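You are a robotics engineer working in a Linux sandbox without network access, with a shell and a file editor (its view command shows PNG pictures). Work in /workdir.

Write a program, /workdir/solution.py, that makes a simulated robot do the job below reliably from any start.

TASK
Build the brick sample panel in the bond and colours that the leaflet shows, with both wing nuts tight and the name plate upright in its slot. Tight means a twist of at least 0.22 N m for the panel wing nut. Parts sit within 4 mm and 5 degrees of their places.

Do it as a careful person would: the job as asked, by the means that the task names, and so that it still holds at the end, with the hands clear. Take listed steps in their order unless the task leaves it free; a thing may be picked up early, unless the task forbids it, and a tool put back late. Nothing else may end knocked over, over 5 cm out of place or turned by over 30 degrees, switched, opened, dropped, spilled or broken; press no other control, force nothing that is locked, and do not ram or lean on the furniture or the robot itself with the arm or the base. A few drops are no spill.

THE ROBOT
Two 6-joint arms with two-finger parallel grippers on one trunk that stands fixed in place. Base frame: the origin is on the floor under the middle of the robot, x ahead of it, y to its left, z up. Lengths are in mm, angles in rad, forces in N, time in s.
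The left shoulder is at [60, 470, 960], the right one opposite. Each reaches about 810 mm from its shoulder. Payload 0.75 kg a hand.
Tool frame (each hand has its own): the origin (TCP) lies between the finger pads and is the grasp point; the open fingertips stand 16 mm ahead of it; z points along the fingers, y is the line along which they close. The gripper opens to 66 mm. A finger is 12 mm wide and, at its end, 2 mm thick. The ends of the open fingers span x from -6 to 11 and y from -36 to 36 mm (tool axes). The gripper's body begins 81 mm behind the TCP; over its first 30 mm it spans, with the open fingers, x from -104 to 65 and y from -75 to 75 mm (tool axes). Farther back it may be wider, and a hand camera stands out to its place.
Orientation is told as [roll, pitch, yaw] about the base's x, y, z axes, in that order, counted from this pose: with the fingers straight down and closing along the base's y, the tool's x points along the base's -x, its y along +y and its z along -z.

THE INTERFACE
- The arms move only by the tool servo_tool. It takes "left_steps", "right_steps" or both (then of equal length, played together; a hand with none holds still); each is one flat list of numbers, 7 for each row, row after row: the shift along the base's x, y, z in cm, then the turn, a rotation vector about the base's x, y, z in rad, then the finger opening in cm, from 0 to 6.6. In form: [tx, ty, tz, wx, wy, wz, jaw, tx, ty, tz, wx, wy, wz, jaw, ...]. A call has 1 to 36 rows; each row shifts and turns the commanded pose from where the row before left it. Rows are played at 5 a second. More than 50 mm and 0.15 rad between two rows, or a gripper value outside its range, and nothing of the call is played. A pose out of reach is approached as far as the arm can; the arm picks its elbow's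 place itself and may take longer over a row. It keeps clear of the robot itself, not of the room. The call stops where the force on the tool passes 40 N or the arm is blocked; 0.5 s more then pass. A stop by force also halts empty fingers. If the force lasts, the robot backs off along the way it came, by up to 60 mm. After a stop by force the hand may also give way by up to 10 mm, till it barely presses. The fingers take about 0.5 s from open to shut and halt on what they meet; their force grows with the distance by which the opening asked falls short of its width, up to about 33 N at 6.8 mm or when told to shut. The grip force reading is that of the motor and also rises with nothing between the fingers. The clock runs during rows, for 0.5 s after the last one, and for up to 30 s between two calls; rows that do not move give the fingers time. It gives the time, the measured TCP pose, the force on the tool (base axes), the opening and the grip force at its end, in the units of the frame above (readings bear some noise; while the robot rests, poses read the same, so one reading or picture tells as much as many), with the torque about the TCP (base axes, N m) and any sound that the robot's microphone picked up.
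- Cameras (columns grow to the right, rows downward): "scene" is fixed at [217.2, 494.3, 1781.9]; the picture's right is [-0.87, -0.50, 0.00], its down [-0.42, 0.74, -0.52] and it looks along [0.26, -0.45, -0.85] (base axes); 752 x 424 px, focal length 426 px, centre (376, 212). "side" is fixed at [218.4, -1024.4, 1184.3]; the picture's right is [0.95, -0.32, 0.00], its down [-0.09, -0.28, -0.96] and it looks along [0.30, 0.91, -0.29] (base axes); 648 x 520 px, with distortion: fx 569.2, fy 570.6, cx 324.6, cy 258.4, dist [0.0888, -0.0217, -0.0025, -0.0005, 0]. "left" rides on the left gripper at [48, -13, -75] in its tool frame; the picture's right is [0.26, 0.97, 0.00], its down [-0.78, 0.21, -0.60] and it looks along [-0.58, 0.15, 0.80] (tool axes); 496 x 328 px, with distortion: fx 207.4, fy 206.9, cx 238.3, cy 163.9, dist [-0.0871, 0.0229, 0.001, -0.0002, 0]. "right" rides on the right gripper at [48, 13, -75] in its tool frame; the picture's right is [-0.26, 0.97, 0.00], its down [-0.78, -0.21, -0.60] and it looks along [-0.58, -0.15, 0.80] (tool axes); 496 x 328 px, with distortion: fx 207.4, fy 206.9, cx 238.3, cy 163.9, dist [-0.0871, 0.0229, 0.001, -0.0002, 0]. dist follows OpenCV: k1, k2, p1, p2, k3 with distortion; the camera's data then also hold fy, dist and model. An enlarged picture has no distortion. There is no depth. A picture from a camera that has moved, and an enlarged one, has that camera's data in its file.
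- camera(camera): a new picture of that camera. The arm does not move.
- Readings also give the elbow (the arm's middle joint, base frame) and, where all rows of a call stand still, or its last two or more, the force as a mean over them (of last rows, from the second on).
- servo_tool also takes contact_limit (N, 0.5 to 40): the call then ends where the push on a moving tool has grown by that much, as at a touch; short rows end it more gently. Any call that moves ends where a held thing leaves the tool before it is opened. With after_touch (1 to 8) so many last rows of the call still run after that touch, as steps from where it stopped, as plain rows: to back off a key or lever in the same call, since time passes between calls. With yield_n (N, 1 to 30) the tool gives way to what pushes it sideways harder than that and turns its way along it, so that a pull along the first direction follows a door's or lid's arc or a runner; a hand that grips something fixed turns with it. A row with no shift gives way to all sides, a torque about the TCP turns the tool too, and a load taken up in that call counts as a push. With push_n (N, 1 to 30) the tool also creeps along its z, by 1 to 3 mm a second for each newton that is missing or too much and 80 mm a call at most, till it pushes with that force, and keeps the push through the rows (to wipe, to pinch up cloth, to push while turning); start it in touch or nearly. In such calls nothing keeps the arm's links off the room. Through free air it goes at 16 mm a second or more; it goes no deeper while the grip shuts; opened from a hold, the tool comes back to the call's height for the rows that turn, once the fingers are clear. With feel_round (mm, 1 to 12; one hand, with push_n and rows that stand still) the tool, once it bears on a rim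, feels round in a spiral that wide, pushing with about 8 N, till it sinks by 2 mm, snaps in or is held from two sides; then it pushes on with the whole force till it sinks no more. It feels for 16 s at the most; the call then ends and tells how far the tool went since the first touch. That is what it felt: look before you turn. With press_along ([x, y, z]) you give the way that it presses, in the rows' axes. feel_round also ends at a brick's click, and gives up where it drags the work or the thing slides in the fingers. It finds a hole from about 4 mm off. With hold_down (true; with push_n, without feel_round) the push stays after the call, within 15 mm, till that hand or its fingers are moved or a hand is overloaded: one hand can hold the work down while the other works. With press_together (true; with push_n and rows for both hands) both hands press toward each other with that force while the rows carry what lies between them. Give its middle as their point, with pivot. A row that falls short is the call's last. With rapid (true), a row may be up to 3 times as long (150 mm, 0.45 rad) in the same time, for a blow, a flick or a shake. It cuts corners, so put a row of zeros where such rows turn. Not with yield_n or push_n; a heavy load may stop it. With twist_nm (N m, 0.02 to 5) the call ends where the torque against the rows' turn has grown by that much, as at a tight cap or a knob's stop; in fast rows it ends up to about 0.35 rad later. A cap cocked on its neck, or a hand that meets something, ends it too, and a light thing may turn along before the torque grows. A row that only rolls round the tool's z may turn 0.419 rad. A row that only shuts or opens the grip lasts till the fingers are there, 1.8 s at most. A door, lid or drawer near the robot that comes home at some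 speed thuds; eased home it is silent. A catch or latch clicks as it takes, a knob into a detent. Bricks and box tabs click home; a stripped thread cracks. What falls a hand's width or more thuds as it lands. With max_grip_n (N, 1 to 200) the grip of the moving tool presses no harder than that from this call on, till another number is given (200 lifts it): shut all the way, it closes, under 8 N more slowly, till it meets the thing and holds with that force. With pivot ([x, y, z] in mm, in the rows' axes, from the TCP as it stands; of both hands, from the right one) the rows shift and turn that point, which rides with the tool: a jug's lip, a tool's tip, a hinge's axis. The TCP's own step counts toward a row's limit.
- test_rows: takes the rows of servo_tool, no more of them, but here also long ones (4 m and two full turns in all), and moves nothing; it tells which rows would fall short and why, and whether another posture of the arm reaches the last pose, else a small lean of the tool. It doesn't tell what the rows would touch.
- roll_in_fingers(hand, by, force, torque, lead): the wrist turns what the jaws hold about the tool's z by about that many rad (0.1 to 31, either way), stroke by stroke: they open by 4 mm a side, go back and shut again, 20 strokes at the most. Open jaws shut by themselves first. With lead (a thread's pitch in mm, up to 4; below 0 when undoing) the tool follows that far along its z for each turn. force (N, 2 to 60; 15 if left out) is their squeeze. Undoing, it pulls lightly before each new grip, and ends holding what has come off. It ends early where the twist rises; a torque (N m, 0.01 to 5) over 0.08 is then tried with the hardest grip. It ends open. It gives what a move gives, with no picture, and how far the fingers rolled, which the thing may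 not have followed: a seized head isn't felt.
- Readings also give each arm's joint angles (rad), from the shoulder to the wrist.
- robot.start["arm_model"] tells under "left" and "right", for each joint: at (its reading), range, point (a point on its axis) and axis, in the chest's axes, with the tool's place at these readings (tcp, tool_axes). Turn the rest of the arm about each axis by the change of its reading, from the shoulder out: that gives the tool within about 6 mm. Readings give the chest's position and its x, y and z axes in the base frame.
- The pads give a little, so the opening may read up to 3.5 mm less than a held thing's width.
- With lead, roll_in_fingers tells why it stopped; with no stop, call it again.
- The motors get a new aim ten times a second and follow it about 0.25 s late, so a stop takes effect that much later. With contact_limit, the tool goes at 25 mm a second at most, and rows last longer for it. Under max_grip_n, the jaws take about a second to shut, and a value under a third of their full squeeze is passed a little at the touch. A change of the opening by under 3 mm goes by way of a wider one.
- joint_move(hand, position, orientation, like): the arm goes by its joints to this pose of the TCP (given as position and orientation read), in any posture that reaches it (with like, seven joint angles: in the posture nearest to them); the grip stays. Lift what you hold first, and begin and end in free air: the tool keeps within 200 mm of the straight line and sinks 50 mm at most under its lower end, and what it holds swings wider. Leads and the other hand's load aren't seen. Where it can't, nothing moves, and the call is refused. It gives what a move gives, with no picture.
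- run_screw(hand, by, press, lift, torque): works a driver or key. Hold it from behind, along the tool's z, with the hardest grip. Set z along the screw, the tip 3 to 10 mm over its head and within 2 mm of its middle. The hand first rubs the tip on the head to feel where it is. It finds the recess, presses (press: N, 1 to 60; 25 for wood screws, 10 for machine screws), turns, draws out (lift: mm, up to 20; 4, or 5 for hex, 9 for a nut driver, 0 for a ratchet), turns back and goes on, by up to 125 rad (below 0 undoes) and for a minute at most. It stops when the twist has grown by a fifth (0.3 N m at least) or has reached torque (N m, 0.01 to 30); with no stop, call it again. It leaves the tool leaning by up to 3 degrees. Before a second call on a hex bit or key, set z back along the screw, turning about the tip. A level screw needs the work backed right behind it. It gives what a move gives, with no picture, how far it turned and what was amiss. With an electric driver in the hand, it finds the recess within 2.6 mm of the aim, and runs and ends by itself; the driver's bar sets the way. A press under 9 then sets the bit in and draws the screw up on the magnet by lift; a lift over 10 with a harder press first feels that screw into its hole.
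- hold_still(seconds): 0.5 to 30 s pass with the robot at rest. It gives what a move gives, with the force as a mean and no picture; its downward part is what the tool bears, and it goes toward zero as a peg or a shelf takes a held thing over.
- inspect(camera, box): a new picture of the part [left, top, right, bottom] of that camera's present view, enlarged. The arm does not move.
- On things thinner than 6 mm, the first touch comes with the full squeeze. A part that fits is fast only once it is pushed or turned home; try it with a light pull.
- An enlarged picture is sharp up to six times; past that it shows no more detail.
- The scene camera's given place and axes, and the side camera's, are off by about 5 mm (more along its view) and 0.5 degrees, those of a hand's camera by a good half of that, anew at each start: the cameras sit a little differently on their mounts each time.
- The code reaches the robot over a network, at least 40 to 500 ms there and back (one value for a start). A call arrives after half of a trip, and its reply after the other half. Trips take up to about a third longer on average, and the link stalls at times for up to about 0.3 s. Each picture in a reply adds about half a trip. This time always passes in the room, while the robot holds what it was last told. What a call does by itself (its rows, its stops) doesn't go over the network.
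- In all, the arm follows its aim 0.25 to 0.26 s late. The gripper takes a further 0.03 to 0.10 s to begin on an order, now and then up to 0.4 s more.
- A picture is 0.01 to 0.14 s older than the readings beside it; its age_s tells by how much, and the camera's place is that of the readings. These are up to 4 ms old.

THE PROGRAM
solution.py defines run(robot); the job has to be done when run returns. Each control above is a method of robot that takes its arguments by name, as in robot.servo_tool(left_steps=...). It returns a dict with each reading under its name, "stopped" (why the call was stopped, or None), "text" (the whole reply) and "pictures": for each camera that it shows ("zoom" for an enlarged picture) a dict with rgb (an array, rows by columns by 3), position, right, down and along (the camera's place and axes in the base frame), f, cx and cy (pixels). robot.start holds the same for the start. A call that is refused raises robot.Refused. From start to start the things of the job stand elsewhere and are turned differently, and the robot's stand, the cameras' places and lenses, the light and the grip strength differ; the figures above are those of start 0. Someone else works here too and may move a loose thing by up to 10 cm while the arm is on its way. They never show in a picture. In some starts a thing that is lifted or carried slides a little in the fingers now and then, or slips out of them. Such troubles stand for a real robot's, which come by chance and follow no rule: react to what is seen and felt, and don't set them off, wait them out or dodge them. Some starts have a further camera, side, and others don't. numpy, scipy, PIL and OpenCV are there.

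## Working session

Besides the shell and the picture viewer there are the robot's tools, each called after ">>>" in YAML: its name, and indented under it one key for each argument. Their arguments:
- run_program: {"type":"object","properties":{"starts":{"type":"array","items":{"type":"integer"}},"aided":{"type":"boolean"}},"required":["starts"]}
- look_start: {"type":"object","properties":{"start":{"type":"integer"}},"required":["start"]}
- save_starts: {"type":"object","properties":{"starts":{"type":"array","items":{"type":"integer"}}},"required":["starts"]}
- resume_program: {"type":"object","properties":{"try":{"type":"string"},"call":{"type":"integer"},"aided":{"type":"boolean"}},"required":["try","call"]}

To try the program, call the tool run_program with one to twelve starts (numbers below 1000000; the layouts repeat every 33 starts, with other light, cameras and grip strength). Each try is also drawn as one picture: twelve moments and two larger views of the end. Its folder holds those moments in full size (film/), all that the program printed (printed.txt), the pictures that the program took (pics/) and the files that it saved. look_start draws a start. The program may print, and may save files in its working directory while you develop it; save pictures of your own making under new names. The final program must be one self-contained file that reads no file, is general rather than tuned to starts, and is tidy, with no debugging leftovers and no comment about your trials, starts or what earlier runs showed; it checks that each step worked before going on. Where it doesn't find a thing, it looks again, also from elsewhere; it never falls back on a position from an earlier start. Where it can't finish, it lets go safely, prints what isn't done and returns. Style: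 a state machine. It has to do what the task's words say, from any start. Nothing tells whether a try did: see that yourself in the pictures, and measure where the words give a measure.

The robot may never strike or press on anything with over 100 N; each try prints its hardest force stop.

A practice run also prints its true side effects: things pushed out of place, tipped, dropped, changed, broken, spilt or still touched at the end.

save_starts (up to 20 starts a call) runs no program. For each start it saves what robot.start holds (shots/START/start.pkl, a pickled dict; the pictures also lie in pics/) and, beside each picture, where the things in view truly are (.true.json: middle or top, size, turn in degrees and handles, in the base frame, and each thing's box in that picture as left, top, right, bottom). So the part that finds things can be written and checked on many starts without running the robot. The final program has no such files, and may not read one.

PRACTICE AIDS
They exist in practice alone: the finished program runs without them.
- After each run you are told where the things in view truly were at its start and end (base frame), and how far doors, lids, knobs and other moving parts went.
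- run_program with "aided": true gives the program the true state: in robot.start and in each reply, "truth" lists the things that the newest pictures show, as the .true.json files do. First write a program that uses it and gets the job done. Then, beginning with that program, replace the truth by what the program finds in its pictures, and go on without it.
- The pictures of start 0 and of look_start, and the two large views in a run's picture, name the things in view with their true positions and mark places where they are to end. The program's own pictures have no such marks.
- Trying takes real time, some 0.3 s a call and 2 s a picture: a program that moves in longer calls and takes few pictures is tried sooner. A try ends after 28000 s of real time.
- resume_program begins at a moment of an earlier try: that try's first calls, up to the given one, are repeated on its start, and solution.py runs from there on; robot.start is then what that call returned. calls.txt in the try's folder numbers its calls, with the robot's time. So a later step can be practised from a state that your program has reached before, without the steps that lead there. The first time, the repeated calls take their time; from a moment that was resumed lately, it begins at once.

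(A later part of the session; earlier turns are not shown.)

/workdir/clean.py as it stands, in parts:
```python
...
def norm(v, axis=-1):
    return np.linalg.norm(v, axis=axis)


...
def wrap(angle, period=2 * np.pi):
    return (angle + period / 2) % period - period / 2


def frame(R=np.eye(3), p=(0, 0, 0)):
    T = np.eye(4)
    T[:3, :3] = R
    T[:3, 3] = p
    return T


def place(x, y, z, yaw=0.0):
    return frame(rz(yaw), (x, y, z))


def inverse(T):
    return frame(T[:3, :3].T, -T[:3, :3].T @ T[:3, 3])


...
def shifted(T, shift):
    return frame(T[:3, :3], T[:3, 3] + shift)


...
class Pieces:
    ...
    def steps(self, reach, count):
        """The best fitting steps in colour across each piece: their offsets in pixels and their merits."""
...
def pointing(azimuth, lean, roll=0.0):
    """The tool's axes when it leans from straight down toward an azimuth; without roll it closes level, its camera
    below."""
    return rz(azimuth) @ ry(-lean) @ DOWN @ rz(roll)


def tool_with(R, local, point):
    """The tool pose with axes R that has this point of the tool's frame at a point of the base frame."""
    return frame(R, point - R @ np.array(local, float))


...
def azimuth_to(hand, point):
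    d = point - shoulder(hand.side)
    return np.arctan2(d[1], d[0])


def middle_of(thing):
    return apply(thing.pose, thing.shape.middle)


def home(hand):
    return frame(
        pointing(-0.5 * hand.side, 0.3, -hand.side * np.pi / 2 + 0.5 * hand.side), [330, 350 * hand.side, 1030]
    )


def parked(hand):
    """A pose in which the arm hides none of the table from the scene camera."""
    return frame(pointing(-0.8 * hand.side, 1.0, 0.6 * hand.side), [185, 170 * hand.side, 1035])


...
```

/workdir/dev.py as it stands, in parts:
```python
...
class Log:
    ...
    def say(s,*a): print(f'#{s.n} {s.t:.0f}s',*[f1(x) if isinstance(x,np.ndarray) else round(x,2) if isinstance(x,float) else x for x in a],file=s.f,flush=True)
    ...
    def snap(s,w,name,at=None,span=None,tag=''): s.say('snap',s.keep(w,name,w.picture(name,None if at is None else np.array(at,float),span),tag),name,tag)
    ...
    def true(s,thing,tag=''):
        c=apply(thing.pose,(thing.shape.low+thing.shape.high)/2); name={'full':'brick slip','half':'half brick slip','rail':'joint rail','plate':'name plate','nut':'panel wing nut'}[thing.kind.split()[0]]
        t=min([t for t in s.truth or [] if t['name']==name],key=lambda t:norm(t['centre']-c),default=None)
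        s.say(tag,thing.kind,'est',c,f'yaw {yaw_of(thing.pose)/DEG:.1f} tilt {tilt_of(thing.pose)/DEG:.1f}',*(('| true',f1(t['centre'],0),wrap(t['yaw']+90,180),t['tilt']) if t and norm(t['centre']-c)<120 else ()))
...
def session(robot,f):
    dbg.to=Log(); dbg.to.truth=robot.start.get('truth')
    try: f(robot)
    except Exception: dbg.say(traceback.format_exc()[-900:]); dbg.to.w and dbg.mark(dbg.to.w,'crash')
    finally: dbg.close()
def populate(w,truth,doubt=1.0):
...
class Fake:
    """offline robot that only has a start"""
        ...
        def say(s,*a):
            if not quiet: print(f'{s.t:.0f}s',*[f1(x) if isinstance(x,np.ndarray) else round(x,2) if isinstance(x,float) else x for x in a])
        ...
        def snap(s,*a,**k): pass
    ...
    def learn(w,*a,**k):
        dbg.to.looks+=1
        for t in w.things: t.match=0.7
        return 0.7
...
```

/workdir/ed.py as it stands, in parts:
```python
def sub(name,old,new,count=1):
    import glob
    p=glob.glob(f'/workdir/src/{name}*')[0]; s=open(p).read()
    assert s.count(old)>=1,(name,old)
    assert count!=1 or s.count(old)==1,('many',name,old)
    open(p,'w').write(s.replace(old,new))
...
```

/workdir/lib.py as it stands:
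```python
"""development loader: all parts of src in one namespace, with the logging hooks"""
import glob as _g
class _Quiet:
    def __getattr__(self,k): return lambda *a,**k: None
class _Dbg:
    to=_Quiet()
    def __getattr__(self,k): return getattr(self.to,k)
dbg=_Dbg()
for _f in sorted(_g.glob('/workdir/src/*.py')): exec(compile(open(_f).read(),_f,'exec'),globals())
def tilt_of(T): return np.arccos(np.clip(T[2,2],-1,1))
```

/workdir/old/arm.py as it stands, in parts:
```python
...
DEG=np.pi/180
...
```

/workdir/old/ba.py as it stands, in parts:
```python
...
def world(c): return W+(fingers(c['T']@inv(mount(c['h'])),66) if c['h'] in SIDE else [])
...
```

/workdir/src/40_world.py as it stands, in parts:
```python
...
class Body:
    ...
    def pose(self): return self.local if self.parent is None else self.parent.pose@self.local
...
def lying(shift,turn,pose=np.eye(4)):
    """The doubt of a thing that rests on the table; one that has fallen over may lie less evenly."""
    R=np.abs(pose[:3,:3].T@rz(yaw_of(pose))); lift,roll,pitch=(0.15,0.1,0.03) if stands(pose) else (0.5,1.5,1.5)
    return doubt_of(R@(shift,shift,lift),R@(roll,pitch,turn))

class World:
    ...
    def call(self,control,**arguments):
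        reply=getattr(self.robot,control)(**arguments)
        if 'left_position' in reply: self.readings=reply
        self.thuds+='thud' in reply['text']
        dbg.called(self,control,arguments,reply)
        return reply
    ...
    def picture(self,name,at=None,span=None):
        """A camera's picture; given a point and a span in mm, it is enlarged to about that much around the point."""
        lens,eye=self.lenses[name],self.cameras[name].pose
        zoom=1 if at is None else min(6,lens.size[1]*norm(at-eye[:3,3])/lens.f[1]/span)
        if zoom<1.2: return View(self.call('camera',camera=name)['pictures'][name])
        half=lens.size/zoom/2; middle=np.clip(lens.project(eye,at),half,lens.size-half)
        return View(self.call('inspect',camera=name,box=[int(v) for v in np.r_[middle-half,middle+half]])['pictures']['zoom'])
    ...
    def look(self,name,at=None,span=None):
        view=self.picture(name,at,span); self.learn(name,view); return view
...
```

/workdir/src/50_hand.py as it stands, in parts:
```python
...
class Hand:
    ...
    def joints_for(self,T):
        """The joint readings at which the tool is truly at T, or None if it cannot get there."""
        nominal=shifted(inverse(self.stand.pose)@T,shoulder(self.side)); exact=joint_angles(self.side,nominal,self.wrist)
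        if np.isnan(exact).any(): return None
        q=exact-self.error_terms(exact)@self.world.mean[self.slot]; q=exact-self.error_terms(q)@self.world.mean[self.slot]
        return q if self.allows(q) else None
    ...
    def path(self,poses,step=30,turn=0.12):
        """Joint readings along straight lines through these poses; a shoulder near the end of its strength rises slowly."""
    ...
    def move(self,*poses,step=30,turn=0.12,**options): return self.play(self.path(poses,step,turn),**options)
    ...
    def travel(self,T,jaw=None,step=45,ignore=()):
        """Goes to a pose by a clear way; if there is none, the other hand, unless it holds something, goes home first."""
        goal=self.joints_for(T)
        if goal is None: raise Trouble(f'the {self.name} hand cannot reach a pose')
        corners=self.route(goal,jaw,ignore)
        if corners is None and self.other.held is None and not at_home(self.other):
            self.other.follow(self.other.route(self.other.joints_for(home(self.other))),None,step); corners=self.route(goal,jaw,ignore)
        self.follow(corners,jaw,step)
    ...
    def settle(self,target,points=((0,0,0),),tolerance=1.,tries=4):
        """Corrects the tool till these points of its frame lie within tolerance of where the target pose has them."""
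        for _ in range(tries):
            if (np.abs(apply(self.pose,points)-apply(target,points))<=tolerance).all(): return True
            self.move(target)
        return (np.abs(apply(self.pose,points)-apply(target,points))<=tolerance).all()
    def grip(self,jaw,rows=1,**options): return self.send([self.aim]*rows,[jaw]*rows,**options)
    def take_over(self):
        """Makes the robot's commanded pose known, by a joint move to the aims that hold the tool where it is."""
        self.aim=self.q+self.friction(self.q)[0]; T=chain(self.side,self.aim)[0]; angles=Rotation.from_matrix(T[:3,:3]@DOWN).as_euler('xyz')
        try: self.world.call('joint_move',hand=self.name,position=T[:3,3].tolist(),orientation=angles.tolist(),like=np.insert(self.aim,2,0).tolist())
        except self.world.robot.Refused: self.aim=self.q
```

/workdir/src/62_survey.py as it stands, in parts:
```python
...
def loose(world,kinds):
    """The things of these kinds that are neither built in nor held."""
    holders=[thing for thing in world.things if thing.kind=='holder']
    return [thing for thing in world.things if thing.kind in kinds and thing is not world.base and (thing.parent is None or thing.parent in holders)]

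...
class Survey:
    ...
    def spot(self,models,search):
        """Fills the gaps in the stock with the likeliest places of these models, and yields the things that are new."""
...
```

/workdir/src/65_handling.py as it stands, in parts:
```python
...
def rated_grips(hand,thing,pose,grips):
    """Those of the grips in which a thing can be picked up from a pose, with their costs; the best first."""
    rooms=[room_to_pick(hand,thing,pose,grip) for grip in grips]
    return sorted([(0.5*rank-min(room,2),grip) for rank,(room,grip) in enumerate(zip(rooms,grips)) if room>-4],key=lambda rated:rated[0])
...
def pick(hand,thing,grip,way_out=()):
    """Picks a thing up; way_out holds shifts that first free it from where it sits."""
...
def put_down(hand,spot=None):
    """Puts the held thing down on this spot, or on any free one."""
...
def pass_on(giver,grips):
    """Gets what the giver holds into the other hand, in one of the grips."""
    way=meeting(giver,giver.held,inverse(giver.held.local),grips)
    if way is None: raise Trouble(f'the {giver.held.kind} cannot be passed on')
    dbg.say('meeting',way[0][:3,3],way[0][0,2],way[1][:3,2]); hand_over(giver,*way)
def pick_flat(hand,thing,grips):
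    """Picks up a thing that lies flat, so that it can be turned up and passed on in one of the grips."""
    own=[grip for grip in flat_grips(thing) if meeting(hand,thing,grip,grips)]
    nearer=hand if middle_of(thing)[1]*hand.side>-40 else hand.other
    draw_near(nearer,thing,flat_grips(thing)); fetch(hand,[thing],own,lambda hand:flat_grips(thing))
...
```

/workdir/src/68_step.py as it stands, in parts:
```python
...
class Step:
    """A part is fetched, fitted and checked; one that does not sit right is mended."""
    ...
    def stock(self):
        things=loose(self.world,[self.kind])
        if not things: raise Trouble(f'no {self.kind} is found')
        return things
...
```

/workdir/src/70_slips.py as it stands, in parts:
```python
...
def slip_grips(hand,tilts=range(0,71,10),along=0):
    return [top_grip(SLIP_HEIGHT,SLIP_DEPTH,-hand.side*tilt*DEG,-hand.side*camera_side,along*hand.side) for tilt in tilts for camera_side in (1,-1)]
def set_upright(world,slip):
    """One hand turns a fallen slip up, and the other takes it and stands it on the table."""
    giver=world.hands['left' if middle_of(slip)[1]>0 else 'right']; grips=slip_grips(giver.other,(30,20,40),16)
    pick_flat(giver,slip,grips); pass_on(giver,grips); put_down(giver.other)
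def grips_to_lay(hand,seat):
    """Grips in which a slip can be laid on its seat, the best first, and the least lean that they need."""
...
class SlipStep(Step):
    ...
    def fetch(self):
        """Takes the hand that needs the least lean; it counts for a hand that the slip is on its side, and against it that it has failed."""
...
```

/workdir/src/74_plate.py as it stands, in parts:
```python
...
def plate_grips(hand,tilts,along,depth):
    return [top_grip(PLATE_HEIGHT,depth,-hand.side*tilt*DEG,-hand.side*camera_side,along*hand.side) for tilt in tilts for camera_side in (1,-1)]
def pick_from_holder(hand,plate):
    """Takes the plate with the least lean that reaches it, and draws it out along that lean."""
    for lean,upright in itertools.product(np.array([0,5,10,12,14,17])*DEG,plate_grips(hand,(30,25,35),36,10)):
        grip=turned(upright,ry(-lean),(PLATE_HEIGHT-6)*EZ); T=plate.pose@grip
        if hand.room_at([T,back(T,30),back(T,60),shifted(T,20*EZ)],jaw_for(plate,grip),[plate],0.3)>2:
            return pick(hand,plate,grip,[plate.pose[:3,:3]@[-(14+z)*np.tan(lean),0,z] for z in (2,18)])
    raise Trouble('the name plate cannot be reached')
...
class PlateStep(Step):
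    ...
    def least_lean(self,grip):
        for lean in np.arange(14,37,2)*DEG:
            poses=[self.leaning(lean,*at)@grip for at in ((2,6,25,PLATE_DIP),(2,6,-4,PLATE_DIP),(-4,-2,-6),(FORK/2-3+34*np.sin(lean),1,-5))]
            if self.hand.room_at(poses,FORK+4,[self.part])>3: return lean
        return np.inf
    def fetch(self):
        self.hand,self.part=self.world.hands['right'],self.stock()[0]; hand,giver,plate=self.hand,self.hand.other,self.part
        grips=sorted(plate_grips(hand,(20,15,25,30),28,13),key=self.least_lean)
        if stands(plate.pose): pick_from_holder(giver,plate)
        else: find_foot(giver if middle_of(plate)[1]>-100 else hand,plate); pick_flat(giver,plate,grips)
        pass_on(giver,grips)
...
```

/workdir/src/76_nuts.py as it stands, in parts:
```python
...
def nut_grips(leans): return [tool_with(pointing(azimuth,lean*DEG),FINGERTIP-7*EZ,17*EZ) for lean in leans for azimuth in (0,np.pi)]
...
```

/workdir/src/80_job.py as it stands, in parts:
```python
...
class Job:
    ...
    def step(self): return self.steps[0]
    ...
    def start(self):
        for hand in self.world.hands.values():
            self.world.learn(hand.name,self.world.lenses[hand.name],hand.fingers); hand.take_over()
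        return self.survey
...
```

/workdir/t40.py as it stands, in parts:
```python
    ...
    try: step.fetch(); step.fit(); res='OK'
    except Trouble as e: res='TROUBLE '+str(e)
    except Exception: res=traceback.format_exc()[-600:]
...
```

```bash
cd /workdir; cat ed.py; python3 - <<'E'
from ed import *
sub('74',"        grips=sorted(plate_grips(hand,(20,15,25,30),28,13),key=self.least_lean)\n","        grips=sorted((grip for grip in plate_grips(hand,(20,15,25,30),28,13) if self.least_lean(grip)<np.inf),key=self.least_lean)\n")
E
sed -i "s/except Trouble as e: res='TROUBLE '+str(e)/except Trouble as e: res='TROUBLE '+(traceback.format_exc()[-1500:]+str([(h.name,h.pose[:3,3],h.q,h.clearance()(h.q)) for h in w.hands.values()]) if os.environ.get('V') else str(e))/" t40.py
OMP_NUM_THREADS=1 python3 t40.py plate 2 3; V=1 OMP_NUM_THREADS=1 python3 t40.py full 6 9 11 | cut -c1-250
```

```text
def sub(name,old,new,count=1):
    import glob
    p=glob.glob(f'/workdir/src/{name}*')[0]; s=open(p).read()
    assert s.count(old)>=1,(name,old)
    assert count!=1 or s.count(old)==1,('many',name,old)
    open(p,'w').write(s.replace(old,new))
def cut(name,start,end,new):
    import glob
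    p=glob.glob(f'/workdir/src/{name}*')[0]; s=open(p).read(); a=s.index(start); b=s.index(end,a) if end else len(s)
    open(p,'w').write(s[:a]+new+s[b:])
2 layout 16 step 14 at [496 -218] yaw 36 room 17: OK sim 70 cpu 1 [('plate', 'right'), ('plate', 'left')] ['[410 0 950]']
3 layout 16 step 14 at [427 -15] yaw -146 room 88: OK sim 79 cpu 1 [('plate', 'right'), ('plate', 'left')] ['[410 0 950]']
6 layout 8 step 7 at [350 256] yaw 7 room 15: TROUBLE Traceback (most recent call last):
  File "/workdir/t40.py", line 29, in <module>
    try: step.fetch(); step.fit(); res='OK'
                       ~~~~~~~~^^
  File "/workdir/src/70_slips.py", line 84, in fit
    hand=self.hand; self.plan(); self.watch([self.at(ENTRY,0,z) for z in (0,72,140)])
                                 ~~~~~~~~~~^^^^^^^^^^^^^^^^^^^^^^^^^^^^^^^^^^^^^^^^^^
  File "/workdir/src/70_slips.py", line 82, in watch
    watch(self.hand.other,points,middle+[-190,-170*self.hand.side,150],room_needed(self.hand,poses))
    ~~~~~^^^^^^^^^^^^^^^^^^^^^^^^^^^^^^^^^^^^^^^^^^^^^^^^^^^^^^^^^^^^^^^^^^^^^^^^^^^^^^^^^^^^^^^^^^^
  File "/workdir/src/60_moves.py", line 59, in watch
    hand.travel(viewpoint(hand,points,wish,keep_off),0)
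    ~~~~~~~~~~~^^^^^^^^^^^^^^^^^^^^^^^^^^^^^^^^^^^^^^^^
  File "/workdir/src/50_hand.py", line 234, in travel
    self.follow(corners,jaw,step)
    ~~~~~~~~~~~^^^^^^^^^^^^^^^^^^
  File "/workdir/src/50_hand.py", line 236, in follow
    if corners is None: raise Trouble(f'the {self.name} hand finds no clear way')
                        ^^^^^^^^^^^^^^^^^^^^^^^^^^^^^^^^^^^^^^^^^^^^^^^^^^^^^^^^^
lib.Trouble: the right hand finds no clear way
[('left', array([395.  ,  11.12, 864.06]), array([0.82, 0.62, 1.42, 0.51, 0.78, 2.08]), np.float32(7.08206)), ('right', array([395.  , -52.12, 834.86]), array([0.76, 0.58, 1.59, 0.61, 0.69, 1.91]), np.float32(7.0))] sim 64 cpu 1 [('full brown', 'left
9 layout 8 step 11 at [331 -44] yaw 72 room 59: TROUBLE Traceback (most recent call last):
  File "/workdir/t40.py", line 29, in <module>
    try: step.fetch(); step.fit(); res='OK'
                       ~~~~~~~~^^
  File "/workdir/src/70_slips.py", line 84, in fit
    hand=self.hand; self.plan(); self.watch([self.at(ENTRY,0,z) for z in (0,72,140)])
                                 ~~~~~~~~~~^^^^^^^^^^^^^^^^^^^^^^^^^^^^^^^^^^^^^^^^^^
  File "/workdir/src/70_slips.py", line 82, in watch
    watch(self.hand.other,points,middle+[-190,-170*self.hand.side,150],room_needed(self.hand,poses))
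    ~~~~~^^^^^^^^^^^^^^^^^^^^^^^^^^^^^^^^^^^^^^^^^^^^^^^^^^^^^^^^^^^^^^^^^^^^^^^^^^^^^^^^^^^^^^^^^^^
  File "/workdir/src/60_moves.py", line 59, in watch
    hand.travel(viewpoint(hand,points,wish,keep_off),0)
    ~~~~~~~~~~~^^^^^^^^^^^^^^^^^^^^^^^^^^^^^^^^^^^^^^^^
  File "/workdir/src/50_hand.py", line 234, in travel
    self.follow(corners,jaw,step)
    ~~~~~~~~~~~^^^^^^^^^^^^^^^^^^
  File "/workdir/src/50_hand.py", line 236, in follow
    if corners is None: raise Trouble(f'the {self.name} hand finds no clear way')
                        ^^^^^^^^^^^^^^^^^^^^^^^^^^^^^^^^^^^^^^^^^^^^^^^^^^^^^^^^^
lib.Trouble: the left hand finds no clear way
[('left', array([395.  ,  52.12, 834.86]), array([0.76, 0.58, 1.59, 0.61, 0.69, 1.91]), np.float32(7.0)), ('right', array([395.  , -14.57, 859.53]), array([0.73, 0.59, 1.65, 1.26, 0.64, 1.33]), np.float32(7.08206))] sim 64 cpu 1 [('full red', 'right'
11 layout 2 step 0 at [331 347] yaw -58 room 5: TROUBLE Traceback (most recent call last):
  File "/workdir/t40.py", line 29, in <module>
    try: step.fetch(); step.fit(); res='OK'
                       ~~~~~~~~^^
  File "/workdir/src/70_slips.py", line 84, in fit
    hand=self.hand; self.plan(); self.watch([self.at(ENTRY,0,z) for z in (0,72,140)])
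                                 ~~~~~~~~~~^^^^^^^^^^^^^^^^^^^^^^^^^^^^^^^^^^^^^^^^^^
  File "/workdir/src/70_slips.py", line 82, in watch
    watch(self.hand.other,points,middle+[-190,-170*self.hand.side,150],room_needed(self.hand,poses))
    ~~~~~^^^^^^^^^^^^^^^^^^^^^^^^^^^^^^^^^^^^^^^^^^^^^^^^^^^^^^^^^^^^^^^^^^^^^^^^^^^^^^^^^^^^^^^^^^^
  File "/workdir/src/60_moves.py", line 59, in watch
    hand.travel(viewpoint(hand,points,wish,keep_off),0)
    ~~~~~~~~~~~^^^^^^^^^^^^^^^^^^^^^^^^^^^^^^^^^^^^^^^^
  File "/workdir/src/50_hand.py", line 234, in travel
    self.follow(corners,jaw,step)
    ~~~~~~~~~~~^^^^^^^^^^^^^^^^^^
  File "/workdir/src/50_hand.py", line 236, in follow
    if corners is None: raise Trouble(f'the {self.name} hand finds no clear way')
                        ^^^^^^^^^^^^^^^^^^^^^^^^^^^^^^^^^^^^^^^^^^^^^^^^^^^^^^^^^
lib.Trouble: the right hand finds no clear way
[('left', array([ 375.  , -108.88,  864.06]), array([0.99, 0.94, 0.8 , 0.34, 0.98, 2.43]), np.float32(7.08206)), ('right', array([ 375.  , -172.12,  834.86]), array([0.56, 0.35, 2.  , 0.79, 0.64, 1.52]), np.float32(7.0))] sim 57 cpu 1 [('full brown',
```

```bash
cd /workdir; python3 - <<'E'
from ed import *
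sub('70',"""    giver=world.hands['left' if middle_of(slip)[1]>0 else 'right']; grips=slip_grips(giver.other,(30,20,40),16)
    pick_flat(giver,slip,grips); pass_on(giver,grips); put_down(giver.other)
""","""    giver=world.hands['left' if middle_of(slip)[1]>0 else 'right']; taker=giver.other; grips=slip_grips(taker,(30,20,40),16)
    pick_flat(giver,slip,grips); pass_on(giver,grips); put_down(taker); taker.travel(home(taker))
""")
E
cat solution.py; cat t32.py | head -50; (OMP_NUM_THREADS=1 python3 t32.py 058_start140 > /tmp/a.txt 2>&1 & OMP_NUM_THREADS=1 python3 t32.py 057_start106 > /tmp/b.txt 2>&1; wait); tail -n 8 /tmp/a.txt /tmp/b.txt | cut -c1-400
```

```text
import sys; sys.path.insert(0,'/workdir')
from dev import *
def run(robot): session(robot,test)
def test(robot):
    w,L,R=begin(robot); nut=loose(w,['nut'])[0]; h=L if nut.pose[1,3]>0 else R; rng=np.random.default_rng(int(nut.pose[0,3]))
    def tell(tag):
        for t in dbg.to.truth:
            if t['name'] in('panel wing nut',): dbg.say(tag,{k:v for k,v in t.items() if k!='box'})
    for height in (40,90,150):
        P=nut.pose; grip=rated_grips(h,nut,P,nut_grips((48,42,36,30,15)))[0][1]; pick(h,nut,grip)
        h.move(turned(shifted(P,height*EZ),rotation(rng.normal(0,0.15,3)),P[:3,3]+height*EZ)@inverse(nut.local)); let_go(h,P,lying(3,5)); h.grip(60); w.call('hold_still',seconds=1)
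        h.travel(viewpoint(h,P[:3,3],P[:3,3]+[-110,0,160],[]),0); dbg.snap(w,h.name,P[:3,3],130); dbg.snap(w,'scene',P[:3,3],130); tell(height)
        t=[t for t in dbg.to.truth if t['name']=='panel wing nut']
        if not t or t[0]['tilt']>10: break
        nut.put(place(*t[0]['centre'][:2],740,wrap(np.radians(t[0]['yaw']+90),np.pi)),lying(1,1))
        if not rated_grips(h,nut,nut.pose,nut_grips((48,42,36,30,15))): break
    plate=loose(w,['plate'])[0]; m=middle_of(plate); watch(L,[m],m+[-200,0,110],[]); dbg.snap(w,'left',m,110)
    pick_from_holder(L,plate); spot=place(450,60,900,-0.9); L.travel(spot@inverse(plate.local)); m=middle_of(plate)
    watch(R,[m],m+[0,-250,60],room_needed(L,[L.pose])); dbg.snap(w,'right',m,110)
"""survey replay on logged pictures"""
import os; os.environ['OMP_NUM_THREADS']='1'
from replay import *
import multiprocessing as mp
def truth_things(truth):
    out=[]
    class W:
        table=R0()
        def add(s,k,T,d,parent=None): out.append((k,T if parent is None else parent@T)); return out[-1][1]
    populate(W(),truth); return out
def one(run):
    out=[]; fin={}
    class Q:
        def say(s,*a):
            if a[0] in ('found','RESIZED','REOPENED','again','KEPT','missing','doubtful'): out.append(' '.join(str(f1(x[:2],0) if isinstance(x,np.ndarray) else round(x,1+(abs(x)<1)) if isinstance(x,float) else x) for x in a))
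        def __getattr__(s,k): return lambda *a,**k:None
    dbg.to=Q(); text=open(rundir(run)+'/log.txt').read().split(' missing ')[0]; ids=[int(x) for x in re.findall(r' look (\d+) ',text)]
    first=[load(run,i) for i in range(3)]; r=R0(); r.start=dict(first[0]['r'],pictures={c['cam']:pic(c['view']) for c in first}); w=World(r); prev=0; t0=time.time(); shots=[]
    for i in ids:
        c=load(run,i)
        if i<2 or c['n']!=prev: shots.append(c)
        prev=c['n']
    def nxt(*a,**k):
        c=shots.pop(0); w.readings=dict(c['r'],time=len(shots)); out.append(f"-- {c['cam']}")
        for h in w.hands.values(): h.jaw=h.gap if h.gap>0.5 else 0
        return c['view']
    for _ in range(2): name=shots[0]['cam']; w.learn(name,nxt(),w.hands[name].fingers)
    out.clear(); lib.LOOKOUTS=[(c['cam'],0,0) for c in shots[1:]]; w.mosaic=w.picture=nxt; Hand.travel=lambda *a:None; lib.viewpoint=lambda *a:None
    s=Survey(w); s.run(); out.append(f'{time.time()-t0:.0f}s n={len(w.mean)}'); brief=out[-2:]
    got=[(t.kind,t.pose) for t in w.things]; pickle.dump(got,open(f'/tmp/sv_{run}.pkl','wb')); truth=first[2]['truth'] if not os.path.exists(rundir(run)+'/truth0.pkl') else pickle.load(open(rundir(run)+'/truth0.pkl','rb'))
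    weak=[]
    for t in [t for t in w.things if t.kind in STOCK]:
        i=w.things.index(t); w.things.remove(t); s.stage(); f=s.rate('plate in holder' if t.kind=='plate' else t.kind,(t.parent or t).pose); w.things.insert(i,t); weak.append((round(float(f.score),1),int(f.votes),t.kind))
    brief.append(str(sorted(weak)[:3]))
    if truth:
        for k,T in truth_things(truth):
            d=min([norm(P[:2,3]-T[:2,3]) for kk,P in got if kk==k],default=999)
            if d>(80 if k=='leaflet' else 12): brief.append(f'WRONG {k} {f1(T[:2,3],0)} {d:.0f}')
    open(f'/tmp/sv_{run}.txt','w').write(' | '.join(out).replace('| --','\n--')+'\n')
    return run,brief
if __name__=='__main__':
    runs=[os.path.basename(d) for a in sys.argv[1:] for d in sorted(glob.glob(f'runs/{a}*'))]
    for run,out in mp.Pool(2).imap(one,runs): print(run,' | '.join(out),flush=True)
==> /tmp/a.txt <==
058_start140 missing {} [] | 81s n=190 | [(7.6, 2, 'half buff'), (13.2, 3, 'half buff'), (13.5, 3, 'nut')]

==> /tmp/b.txt <==
057_start106 missing {} [] | 87s n=214 | [(8.2, 2, 'half buff'), (8.9, 2, 'nut'), (10.2, 2, 'half buff')]
```

```bash
cd /workdir; rm -rf /workdir/ticket*; cat > solution.py <<'E'
import sys; sys.path.insert(0,'/workdir')
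from dev import *
def run(robot): session(robot,test)
def bunch(w,h):
    rails=sorted(loose(w,['rail']),key=lambda r:r.pose[0,3]); y=rails[0].pose[1,3]; x1=w.base.pose[0,3]-62-4*30
    def at(x,z): return tool_with(pointing(0.5*azimuth_to(h,np.array([x,y,0])),15*DEG),FINGERTIP,np.array([x,y,TABLE_Z+z]))
    x0=rails[0].pose[0,3]-30; h.travel(at(x0,50),0); w.look(h.name); h.settle(at(x0,6),tolerance=2); h.move(at(x1,6),step=12,touch=True); h.move(at(x1-10,60)); h.travel(parked(h))
    w.picture('scene'); T=sorted([t for t in dbg.to.truth if t['name']=='joint rail'],key=lambda t:t['centre'][0]); dbg.say('rails',[(t['centre'],t['yaw'],t['tilt']) for t in T])
    for r,t in zip(rails,T): r.put(place(*t['centre'][:2],740,wrap(np.radians(t['yaw']+90),np.pi)),lying(1,0.5),w.base)
    return x1
def test(robot):
    job=Job(robot); w=job.world; populate(w,robot.start['truth']); L,R=w.hands['left'],w.hands['right']
    for h in w.hands.values(): w.learn(h.name,w.lenses[h.name],h.fingers)
    for n in w.lenses: w.learn(n,w.lenses[n])
    for h in w.hands.values(): h.take_over()
    here=min(loose(w,['rail']),key=lambda r:r.pose[0,3]).pose[:2,3]
    n=min((1,4,8,12),key=lambda n:norm(min([t['centre'] for t in Fake(n).truth if t['name']=='joint rail'])[:2]-here)); mode={1:'plate',4:'full',8:'nut',12:'plate2'}[n]; dbg.say('MODE',mode)
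    R.travel(parked(R),0); x1=bunch(w,L); idx={'plate':14,'plate2':14,'nut':15,'full':0}[mode]; step=job.steps[idx]; job.steps=[step]
    if mode[:5]=='plate':
        h,thing=L,loose(w,['plate'])[0]; pick_from_holder(L,thing); spot=frame(rz(0.5)@ry(0.3),(x1-90,60,830)) if mode=='plate' else frame(rz(-0.4)@ry(-0.4),(x1-60,-120,830))
    elif mode=='nut':
        thing=loose(w,['nut'])[0]; h=L if thing.pose[1,3]>0 else R; pick(h,thing,rated_grips(h,thing,thing.pose,nut_grips((48,42,36,30,15)))[0][1]); spot=shifted(thing.pose,np.array([x1-70,60*h.side,790])-thing.pose[:3,3])
        step.fit=lambda:(dbg.snap(w,step.hand.name),dbg.snap(w,'scene',step.hand.pose[:3,3],120)); step.check=lambda:True; step.stock=lambda:[min(Step.stock(step),key=lambda t:t.pose[0,3])]
    else:
        h=L; thing=fetch(L,loose(w,['full brown']),slip_grips(L),slip_grips); spot=frame(rz(0.1)@ry(0.6),(x1-110,20,765))
    for k in (0,0.5,-0.5,1,-1,1.5,-1.5):
        T=spot@frame(rz(k))@inverse(thing.local)
        if h.joints_for(T) is not None: break
    h.travel(T); h.grip(60); w.things.remove(thing); h.load=0.; w.call('hold_still',seconds=1); h.move(shifted(h.pose,60*EZ)); dbg.snap(w,'scene',spot[:3,3],300)
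    dbg.say('fell',[{k:v for k,v in t.items() if k!='box'} for t in dbg.to.truth if norm(t['centre'][:2]-spot[:2,3])<100])
    job.start=job.survey; job.run(); dbg.snap(w,'scene',w.base.pose[:3,3],400)
E
```

```text
(no output)
```

>>> run_program:
  starts: [100,103,107,111]
  aided: true

```text
start 100: the program ran to its end; ended at 14 s after 9 calls; force stops 0; side effects: none; picture: runs/060_start100/film.png
truly, at the start (base frame, mm): brick slip middle [394.0, 313.0, 768.0], turned -88.0 degrees; brick slip middle [469.0, -415.0, 768.0], turned -84.0 degrees; joint rail middle [386.0, -41.0, 746.0], turned -88.0 degrees; half brick slip middle [584.0, 260.0, 768.0], turned -79.0 degrees; brick slip middle [399.0, -427.0, 768.0], turned -78.0 degrees; half brick slip middle [657.0, 253.0, 768.0], turned -97.0 degrees; joint rail middle [448.0, -20.0, 746.0], turned -88.0 degrees; brick slip middle [524.0, 291.0, 768.0], turned -90.0 degrees; brick slip middle [527.0, -464.0, 768.0], turned -88.0 degrees; joint rail middle [513.0, -68.0, 746.0], turned -93.0 degrees; half brick slip middle [580.0, -348.0, 768.0], turned -96.0 degrees; brick slip middle [480.0, 347.0, 768.0], turned -89.0 degrees; half brick slip middle [645.0, -385.0, 768.0], turned -97.0 degrees; joint rail middle [583.0, -47.0, 746.0], turned -90.0 degrees; name plate middle [690.0, 275.0, 768.0], turned -90.0 degrees; panel wing nut middle [644.0, -506.0, 751.0], turned -119.0 degrees
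truly, at the end (base frame, mm): brick slip middle [394.0, 313.0, 768.0], turned -88.0 degrees; brick slip middle [469.0, -415.0, 768.0], turned -84.0 degrees; joint rail middle [386.0, -41.0, 746.0], turned -88.0 degrees; half brick slip middle [584.0, 260.0, 768.0], turned -79.0 degrees; brick slip middle [399.0, -427.0, 768.0], turned -78.0 degrees; half brick slip middle [657.0, 253.0, 768.0], turned -97.0 degrees; joint rail middle [448.0, -20.0, 746.0], turned -88.0 degrees; brick slip middle [524.0, 291.0, 768.0], turned -90.0 degrees; brick slip middle [527.0, -464.0, 768.0], turned -88.0 degrees; joint rail middle [513.0, -68.0, 746.0], turned -93.0 degrees; half brick slip middle [580.0, -348.0, 768.0], turned -96.0 degrees; brick slip middle [480.0, 347.0, 768.0], turned -89.0 degrees; half brick slip middle [645.0, -385.0, 768.0], turned -97.0 degrees; joint rail middle [583.0, -47.0, 746.0], turned -90.0 degrees; name plate middle [690.0, 275.0, 768.0], turned -90.0 degrees; panel wing nut middle [644.0, -506.0, 751.0], turned -119.0 degrees

start 103: the program ran to its end; ended at 10 s after 6 calls; force stops 0; side effects: none; picture: runs/060_start103/film.png
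truly, at the start (base frame, mm): brick slip middle [420.0, 295.0, 768.0], turned -89.0 degrees; brick slip middle [467.0, -445.0, 768.0], turned -96.0 degrees; joint rail middle [398.0, -52.0, 746.0], turned -89.0 degrees; half brick slip middle [591.0, 249.0, 768.0], turned -86.0 degrees; brick slip middle [397.0, -408.0, 768.0], turned -89.0 degrees; half brick slip middle [754.0, 235.0, 768.0], turned -68.0 degrees; joint rail middle [454.0, -89.0, 746.0], turned -91.0 degrees; brick slip middle [508.0, 342.0, 768.0], turned -90.0 degrees; brick slip middle [520.0, -415.0, 768.0], turned -90.0 degrees; joint rail middle [516.0, -40.0, 746.0], turned -92.0 degrees; half brick slip middle [581.0, -385.0, 768.0], turned -92.0 degrees; brick slip middle [467.0, 327.0, 768.0], turned -90.0 degrees; half brick slip middle [650.0, -396.0, 768.0], turned -103.0 degrees; joint rail middle [588.0, -92.0, 746.0], turned -91.0 degrees; name plate middle [690.0, 275.0, 768.0], turned -90.0 degrees; panel wing nut middle [654.0, -494.0, 751.0], turned -116.0 degrees
truly, at the end (base frame, mm): brick slip middle [420.0, 295.0, 768.0], turned -89.0 degrees; brick slip middle [467.0, -445.0, 768.0], turned -96.0 degrees; joint rail middle [398.0, -52.0, 746.0], turned -89.0 degrees; half brick slip middle [591.0, 249.0, 768.0], turned -86.0 degrees; brick slip middle [397.0, -408.0, 768.0], turned -89.0 degrees; half brick slip middle [754.0, 235.0, 768.0], turned -68.0 degrees; joint rail middle [454.0, -89.0, 746.0], turned -91.0 degrees; brick slip middle [508.0, 342.0, 768.0], turned -90.0 degrees; brick slip middle [520.0, -415.0, 768.0], turned -90.0 degrees; joint rail middle [516.0, -40.0, 746.0], turned -92.0 degrees; half brick slip middle [581.0, -385.0, 768.0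], turned -92.0 degrees; brick slip middle [467.0, 327.0, 768.0], turned -90.0 degrees; half brick slip middle [650.0, -396.0, 768.0], turned -103.0 degrees; joint rail middle [588.0, -92.0, 746.0], turned -91.0 degrees; name plate middle [690.0, 275.0, 768.0], turned -90.0 degrees; panel wing nut middle [654.0, -494.0, 751.0], turned -116.0 degrees

start 107: the program ran to its end; ended at 104 s after 57 calls; force stops 0; side effects: panel nut is still touched; picture: runs/060_start107/film.png
truly, at the start (base frame, mm): brick slip middle [359.0, 383.0, 768.0], turned -82.0 degrees; brick slip middle [407.0, -360.0, 768.0], turned -89.0 degrees; joint rail middle [344.0, 14.0, 746.0], turned -91.0 degrees; half brick slip middle [521.0, 305.0, 768.0], turned -90.0 degrees; brick slip middle [359.0, -379.0, 768.0], turned -93.0 degrees; half brick slip middle [711.0, 185.0, 768.0], turned -96.0 degrees; joint rail middle [404.0, -5.0, 746.0], turned -88.0 degrees; brick slip middle [478.0, 353.0, 768.0], turned -93.0 degrees; brick slip middle [458.0, -357.0, 768.0], turned -87.0 degrees; joint rail middle [462.0, 1.0, 746.0], turned -91.0 degrees; half brick slip middle [503.0, -320.0, 768.0], turned -88.0 degrees; brick slip middle [413.0, 341.0, 768.0], turned -92.0 degrees; half brick slip middle [601.0, -327.0, 768.0], turned -100.0 degrees; joint rail middle [513.0, -5.0, 746.0], turned -89.0 degrees; name plate middle [640.0, 325.0, 768.0], turned -90.0 degrees; panel wing nut middle [586.0, -452.0, 751.0], turned -51.0 degrees
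truly, at the end (base frame, mm): brick slip middle [359.0, 383.0, 768.0], turned -82.0 degrees; brick slip middle [407.0, -360.0, 768.0], turned -89.0 degrees; joint rail middle [445.0, 8.0, 746.0], turned -90.0 degrees; half brick slip middle [521.0, 305.0, 768.0], turned -90.0 degrees; brick slip middle [359.0, -379.0, 768.0], turned -93.0 degrees; half brick slip middle [711.0, 185.0, 768.0], turned -96.0 degrees; joint rail middle [472.0, -10.0, 746.0], turned -90.0 degrees; brick slip middle [478.0, 353.0, 768.0], turned -93.0 degrees; brick slip middle [458.0, -357.0, 768.0], turned -87.0 degrees; joint rail middle [499.0, -2.0, 746.0], turned -90.0 degrees; half brick slip middle [503.0, -320.0, 768.0], turned -88.0 degrees; brick slip middle [413.0, 341.0, 768.0], turned -92.0 degrees; half brick slip middle [601.0, -327.0, 768.0], turned -100.0 degrees; joint rail middle [526.0, -5.0, 746.0], turned -90.0 degrees; name plate middle [640.0, 325.0, 768.0], turned -90.0 degrees; panel wing nut middle [329.0, -345.0, 1016.0], turned -121.0 degrees

start 111: the program ran to its end; ended at 602 s after 171 calls; force stops 0; side effects: none; picture: runs/060_start111/film.png
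truly, at the start (base frame, mm): brick slip middle [354.0, 334.0, 768.0], turned -92.0 degrees; brick slip middle [416.0, -390.0, 768.0], turned -91.0 degrees; joint rail middle [347.0, -12.0, 746.0], turned -89.0 degrees; half brick slip middle [541.0, 295.0, 768.0], turned -88.0 degrees; brick slip middle [364.0, -391.0, 768.0], turned -88.0 degrees; half brick slip middle [696.0, 270.0, 768.0], turned -127.0 degrees; joint rail middle [401.0, -49.0, 746.0], turned -91.0 degrees; brick slip middle [471.0, 394.0, 768.0], turned -86.0 degrees; brick slip middle [474.0, -366.0, 768.0], turned -84.0 degrees; joint rail middle [459.0, -7.0, 746.0], turned -90.0 degrees; half brick slip middle [522.0, -326.0, 768.0], turned -88.0 degrees; brick slip middle [406.0, 347.0, 768.0], turned -91.0 degrees; half brick slip middle [612.0, -347.0, 768.0], turned -127.0 degrees; joint rail middle [540.0, 3.0, 746.0], turned -89.0 degrees; name plate middle [640.0, 325.0, 768.0], turned -90.0 degrees; panel wing nut middle [530.0, -429.0, 751.0], turned -105.0 degrees
truly, at the end (base frame, mm): brick slip middle [354.0, 334.0, 768.0], turned -92.0 degrees; brick slip middle [416.0, -390.0, 768.0], turned -91.0 degrees; joint rail middle [443.0, -20.0, 746.0], turned -96.0 degrees; half brick slip middle [541.0, 295.0, 768.0], turned -88.0 degrees; brick slip middle [364.0, -391.0, 768.0], turned -88.0 degrees; half brick slip middle [696.0, 270.0, 768.0], turned -127.0 degrees; joint rail middle [467.0, -56.0, 746.0], turned -96.0 degrees; brick slip middle [471.0, 394.0, 768.0], turned -86.0 degrees; brick slip middle [476.0, -366.0, 768.0], turned -86.0 degrees; joint rail middle [498.0, -12.0, 746.0], turned -96.0 degrees; half brick slip middle [522.0, -326.0, 768.0],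 turned -88.0 degrees; brick slip middle [406.0, 347.0, 768.0], turned -91.0 degrees; half brick slip middle [612.0, -347.0, 768.0], turned -127.0 degrees; joint rail middle [546.0, 2.0, 746.0], turned -90.0 degrees; name plate middle [137.0, -108.0, 48.0], turned -130.0 degrees; panel wing nut middle [530.0, -429.0, 751.0], turned -105.0 degrees
Trouble: no plate is found
Trouble: no plate is found
Trouble: no plate is found
Trouble: no plate is found
Trouble: no plate is found
Trouble: no plate is found
Trouble: no plate is found
Trouble: no plate is found
Not done: the name plate
```

```bash
cd /workdir; for r in 100 103 107; do tail -n 12 runs/060_start$r/log.txt | cut -c1-200; done; grep -n "fell\|rails\|snap" runs/060_start111/log.txt | cut -c1-300; grep -n "found\|again\|KEPT\|missing\|doubtful" runs/060_start111/log.txt | cut -c1-120 | head -40
```

```text
#9 14s in bunch
    x0=rails[0].pose[0,3]-30; h.travel(at(x0,50),0); w.look(h.name); h.settle(at(x0,6),tolerance=2); h.move(at(x1,6),step=12,touch=True); h.move(at(x1-10,60)); h.travel(parked(h))
                                                                                                     ~~~~~~^^^^^^^^^^^^^^^^^^^^^^^^^^^^^
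  File "/workdir/src/50_hand.py", line 174, in move
    def move(self,*poses,step=30,turn=0.12,**options): return self.play(self.path(poses,step,turn),**options)
                                                                        ~~~~~~~~~^^^^^^^^^^^^^^^^^
  File "/workdir/src/50_hand.py", line 169, in path
    if q is None or np.abs(q-qs[-1]).max()>1.5: raise Trouble(f'the {self.name} hand cannot reach a pose')
                                                ^^^^^^^^^^^^^^^^^^^^^^^^^^^^^^^^^^^^^^^^^^^^^^^^^^^^^^^^^^
lib.Trouble: the left hand cannot reach a pose

#9 14s MARK crash real 10s
#6 10s in bunch
    x0=rails[0].pose[0,3]-30; h.travel(at(x0,50),0); w.look(h.name); h.settle(at(x0,6),tolerance=2); h.move(at(x1,6),step=12,touch=True); h.move(at(x1-10,60)); h.travel(parked(h))
                                                                                                     ~~~~~~^^^^^^^^^^^^^^^^^^^^^^^^^^^^^
  File "/workdir/src/50_hand.py", line 174, in move
    def move(self,*poses,step=30,turn=0.12,**options): return self.play(self.path(poses,step,turn),**options)
                                                                        ~~~~~~~~~^^^^^^^^^^^^^^^^^
  File "/workdir/src/50_hand.py", line 169, in path
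    if q is None or np.abs(q-qs[-1]).max()>1.5: raise Trouble(f'the {self.name} hand cannot reach a pose')
                                                ^^^^^^^^^^^^^^^^^^^^^^^^^^^^^^^^^^^^^^^^^^^^^^^^^^^^^^^^^^
lib.Trouble: the left hand cannot reach a pose

#6 10s MARK crash real 8s
#47 92s seen nut est [403.3 -0.2 751.5] yaw -0.0 tilt 0.0 | true [404 -1 751] 0.0 0
#49 94s look 20 right q0.53 n479 x1.2 hand[-0.2 -0.5 -0.7][-0.1 0.1 -0.0]
#50 95s miss [0.4 -0.3 -0.5]
#51 97s shut right [399.2 -0.1 764.2] q [1.21 0.94 1.32 -1.17 0.85 1.98] F [-1.7 -4.5 2.2] M [-0.07 -0.04 -0.09] gap 38.9 30.7
#52 98s STATE fit the right wing nut
#53 98s snap 21 right 
#54 98s snap 22 scene 
#54 98s STATE check the right wing nut
#54 98s MARK  real 107s
#54 98s STATE choose []
#54 98s STATE finish []
#57 104s snap 23 scene 
9:#10 17s rails [([443.0, -20.0, 746.0], -96.0, 0), ([467.0, -56.0, 746.0], -96.0, 0), ([498.0, -12.0, 746.0], -96.0, 0), ([546.0, 2.0, 746.0], -90.0, 0)]
20:#24 40s snap 9 scene 
21:#24 40s fell []
382:#171 601s snap 67 scene 
30:#30 46s found nut [641.4 425.5 740.0] -29.48 9.55 1
35:#32 67s again nut [641.4 425.5 740.0] -29.56 12.38 2
51:#42 110s missing {'plate': 1} []
63:    if not things: raise Trouble(f'no {self.kind} is found')
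65:lib.Trouble: no plate is found
89:#56 158s doubtful half buff [612.0 -347.1 740.0] 0.21
90:#56 158s again half buff [612.0 -346.9 740.0] -37.14 6.37 1
95:#58 174s again half buff [612.0 -346.9 740.0] -37.16 8.82 2
98:#60 189s missing {'plate': 1} []
110:    if not things: raise Trouble(f'no {self.kind} is found')
112:lib.Trouble: no plate is found
136:#74 237s doubtful half buff [612.0 -347.1 740.0] 0.24
137:#74 237s again half buff [611.9 -346.8 740.0] -37.14 6.25 1
142:#76 253s again half buff [611.9 -346.8 740.0] -37.16 9.19 2
145:#78 268s missing {'plate': 1} []
157:    if not things: raise Trouble(f'no {self.kind} is found')
159:lib.Trouble: no plate is found
188:#96 330s missing {'plate': 1} []
200:    if not things: raise Trouble(f'no {self.kind} is found')
202:lib.Trouble: no plate is found
231:#114 392s missing {'plate': 1} []
243:    if not things: raise Trouble(f'no {self.kind} is found')
245:lib.Trouble: no plate is found
274:#132 455s missing {'plate': 1} []
286:    if not things: raise Trouble(f'no {self.kind} is found')
288:lib.Trouble: no plate is found
312:#146 502s doubtful half buff [612.0 -347.2 739.9] 0.24
313:#146 502s again half buff [611.9 -346.9 739.9] -37.23 6.27 1
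318:#148 518s again half buff [611.9 -346.9 739.9] -37.23 9.7 2
321:#150 532s missing {'plate': 1} []
333:    if not things: raise Trouble(f'no {self.kind} is found')
335:lib.Trouble: no plate is found
364:#168 592s missing {'plate': 1} []
376:    if not things: raise Trouble(f'no {self.kind} is found')
378:lib.Trouble: no plate is found
```

```bash
cd /workdir; sed -n 8,22p runs/060_start111/log.txt | cut -c1-260; sed -n 8,30p runs/060_start107/log.txt | cut -c1-260; sed -n 18,26p runs/060_start111/calls.txt | cut -c1-200
```

```text
#5 8s look 6 left q0.68 n257 x1.3 hand[-1.6 -0.1 -1.0][-0.1 0.1 0.0]
#10 17s rails [([443.0, -20.0, 746.0], -96.0, 0), ([467.0, -56.0, 746.0], -96.0, 0), ([498.0, -12.0, 746.0], -96.0, 0), ([546.0, 2.0, 746.0], -90.0, 0)]
#10 17s pick plate left [639.8 325.2 745.0] z [0.0 -0.5 -0.9] skew 0.0
#12 23s look 7 left q0.52 n180 x1.9 hand[0.2 0.3 -1.2][0.1 -0.1 -0.0]
#12 23s located plate [4.0]
#12 23s confirm 0.4 yellow
#12 23s seen plate est [641.3 325.0 767.9] yaw 0.0 tilt 0.1 | true [640 325 768] 0.0 0
#14 25s look 8 left q0.47 n195 x2.8 hand[-0.6 -0.3 0.3][-0.0 -0.0 -0.1]
#16 28s miss [0.1 -0.3 0.2]
#17 29s shut left [640.5 372.1 792.1] q [0.01 1.10 0.74 0.49 1.35 1.45] F [-9.0 0.2 4.4] M [0.11 -0.01 0.01] gap 3.1 33.0
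#18 30s out left [640.1 371.5 811.6] q [0.01 1.06 0.74 0.49 1.37 1.46] F [8.5 0.0 -3.2] M [0.02 -0.16 0.10] gap 2.7 33.7
#21 37s TEXT ['heard: thud']
#24 40s snap 9 scene 
#24 40s fell []
#24 40s STATE survey the name plate
#5 9s look 6 left q0.56 n247 x1.7 hand[-3.3 -1.1 -1.8][-0.0 0.2 -0.1]
#10 17s rails [([445.0, 8.0, 746.0], -90.0, 0), ([472.0, -10.0, 746.0], -90.0, 0), ([499.0, -2.0, 746.0], -90.0, 0), ([526.0, -5.0, 746.0], -90.0, 0)]
#10 17s pick nut right [586.0 -452.0 740.0] z [0.7 0.0 -0.7] skew 0.0
#12 22s look 7 right q0.47 n211 x2.1 hand[3.6 -0.8 -0.4][0.7 0.2 -0.7]
#12 22s located nut [5.8]
#12 22s confirm 0.58 yellow
#12 22s seen nut est [585.8 -452.2 751.5] yaw 39.0 tilt 0.0 | true [586 -452 751] 39.0 0
#14 24s look 8 right q0.48 n166 x0.8 hand[-0.2 -0.6 -0.5][0.0 0.1 -0.1]
#15 26s miss [-0.4 -0.6 -1.3]
#16 27s shut right [583.5 -455.8 765.1] q [-0.16 0.72 1.82 1.55 0.57 -2.25] F [-2.7 0.2 1.1] M [0.11 0.01 0.11] gap 39.1 30.2
#22 39s snap 9 scene 
#22 39s fell [{'name': 'panel wing nut', 'centre': [371.0, -66.0, 751.0], 'size': [40.0, 16.0, 23.0], 'yaw': -51.0, 'tilt': 0, 'foot_top_z': [740.0, 763.0]}]
#22 39s STATE survey the right wing nut
#26 43s look 10 scene q0.54 n1110 x2.5
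#26 43s size full buff 8.81 3.63 0.42
#26 43s size full red 31.47 14.55 0.75
#26 43s size half buff 6.77 4.22 0.36
#26 43s size half red 16.2 9.34 0.42
#26 43s size half buff 5.36 1.78 0.27
#26 43s size half red 13.2 7.1 0.37
#26 43s found nut [580.3 441.4 740.0] 26.73 10.14 1
#26 43s found nut [370.1 -65.6 740.0] 39.78 9.64 1
#26 43s look 11 scene q0.68 n78 x0.0
18 30.4 s servo_tool
19 32.0 s servo_tool
20 36.0 s servo_tool
21 37.2 s servo_tool
22 38.8 s hold_still
23 40.0 s servo_tool
24 40.1 s inspect
25 41.4 s servo_tool
26 46.4 s servo_tool
```

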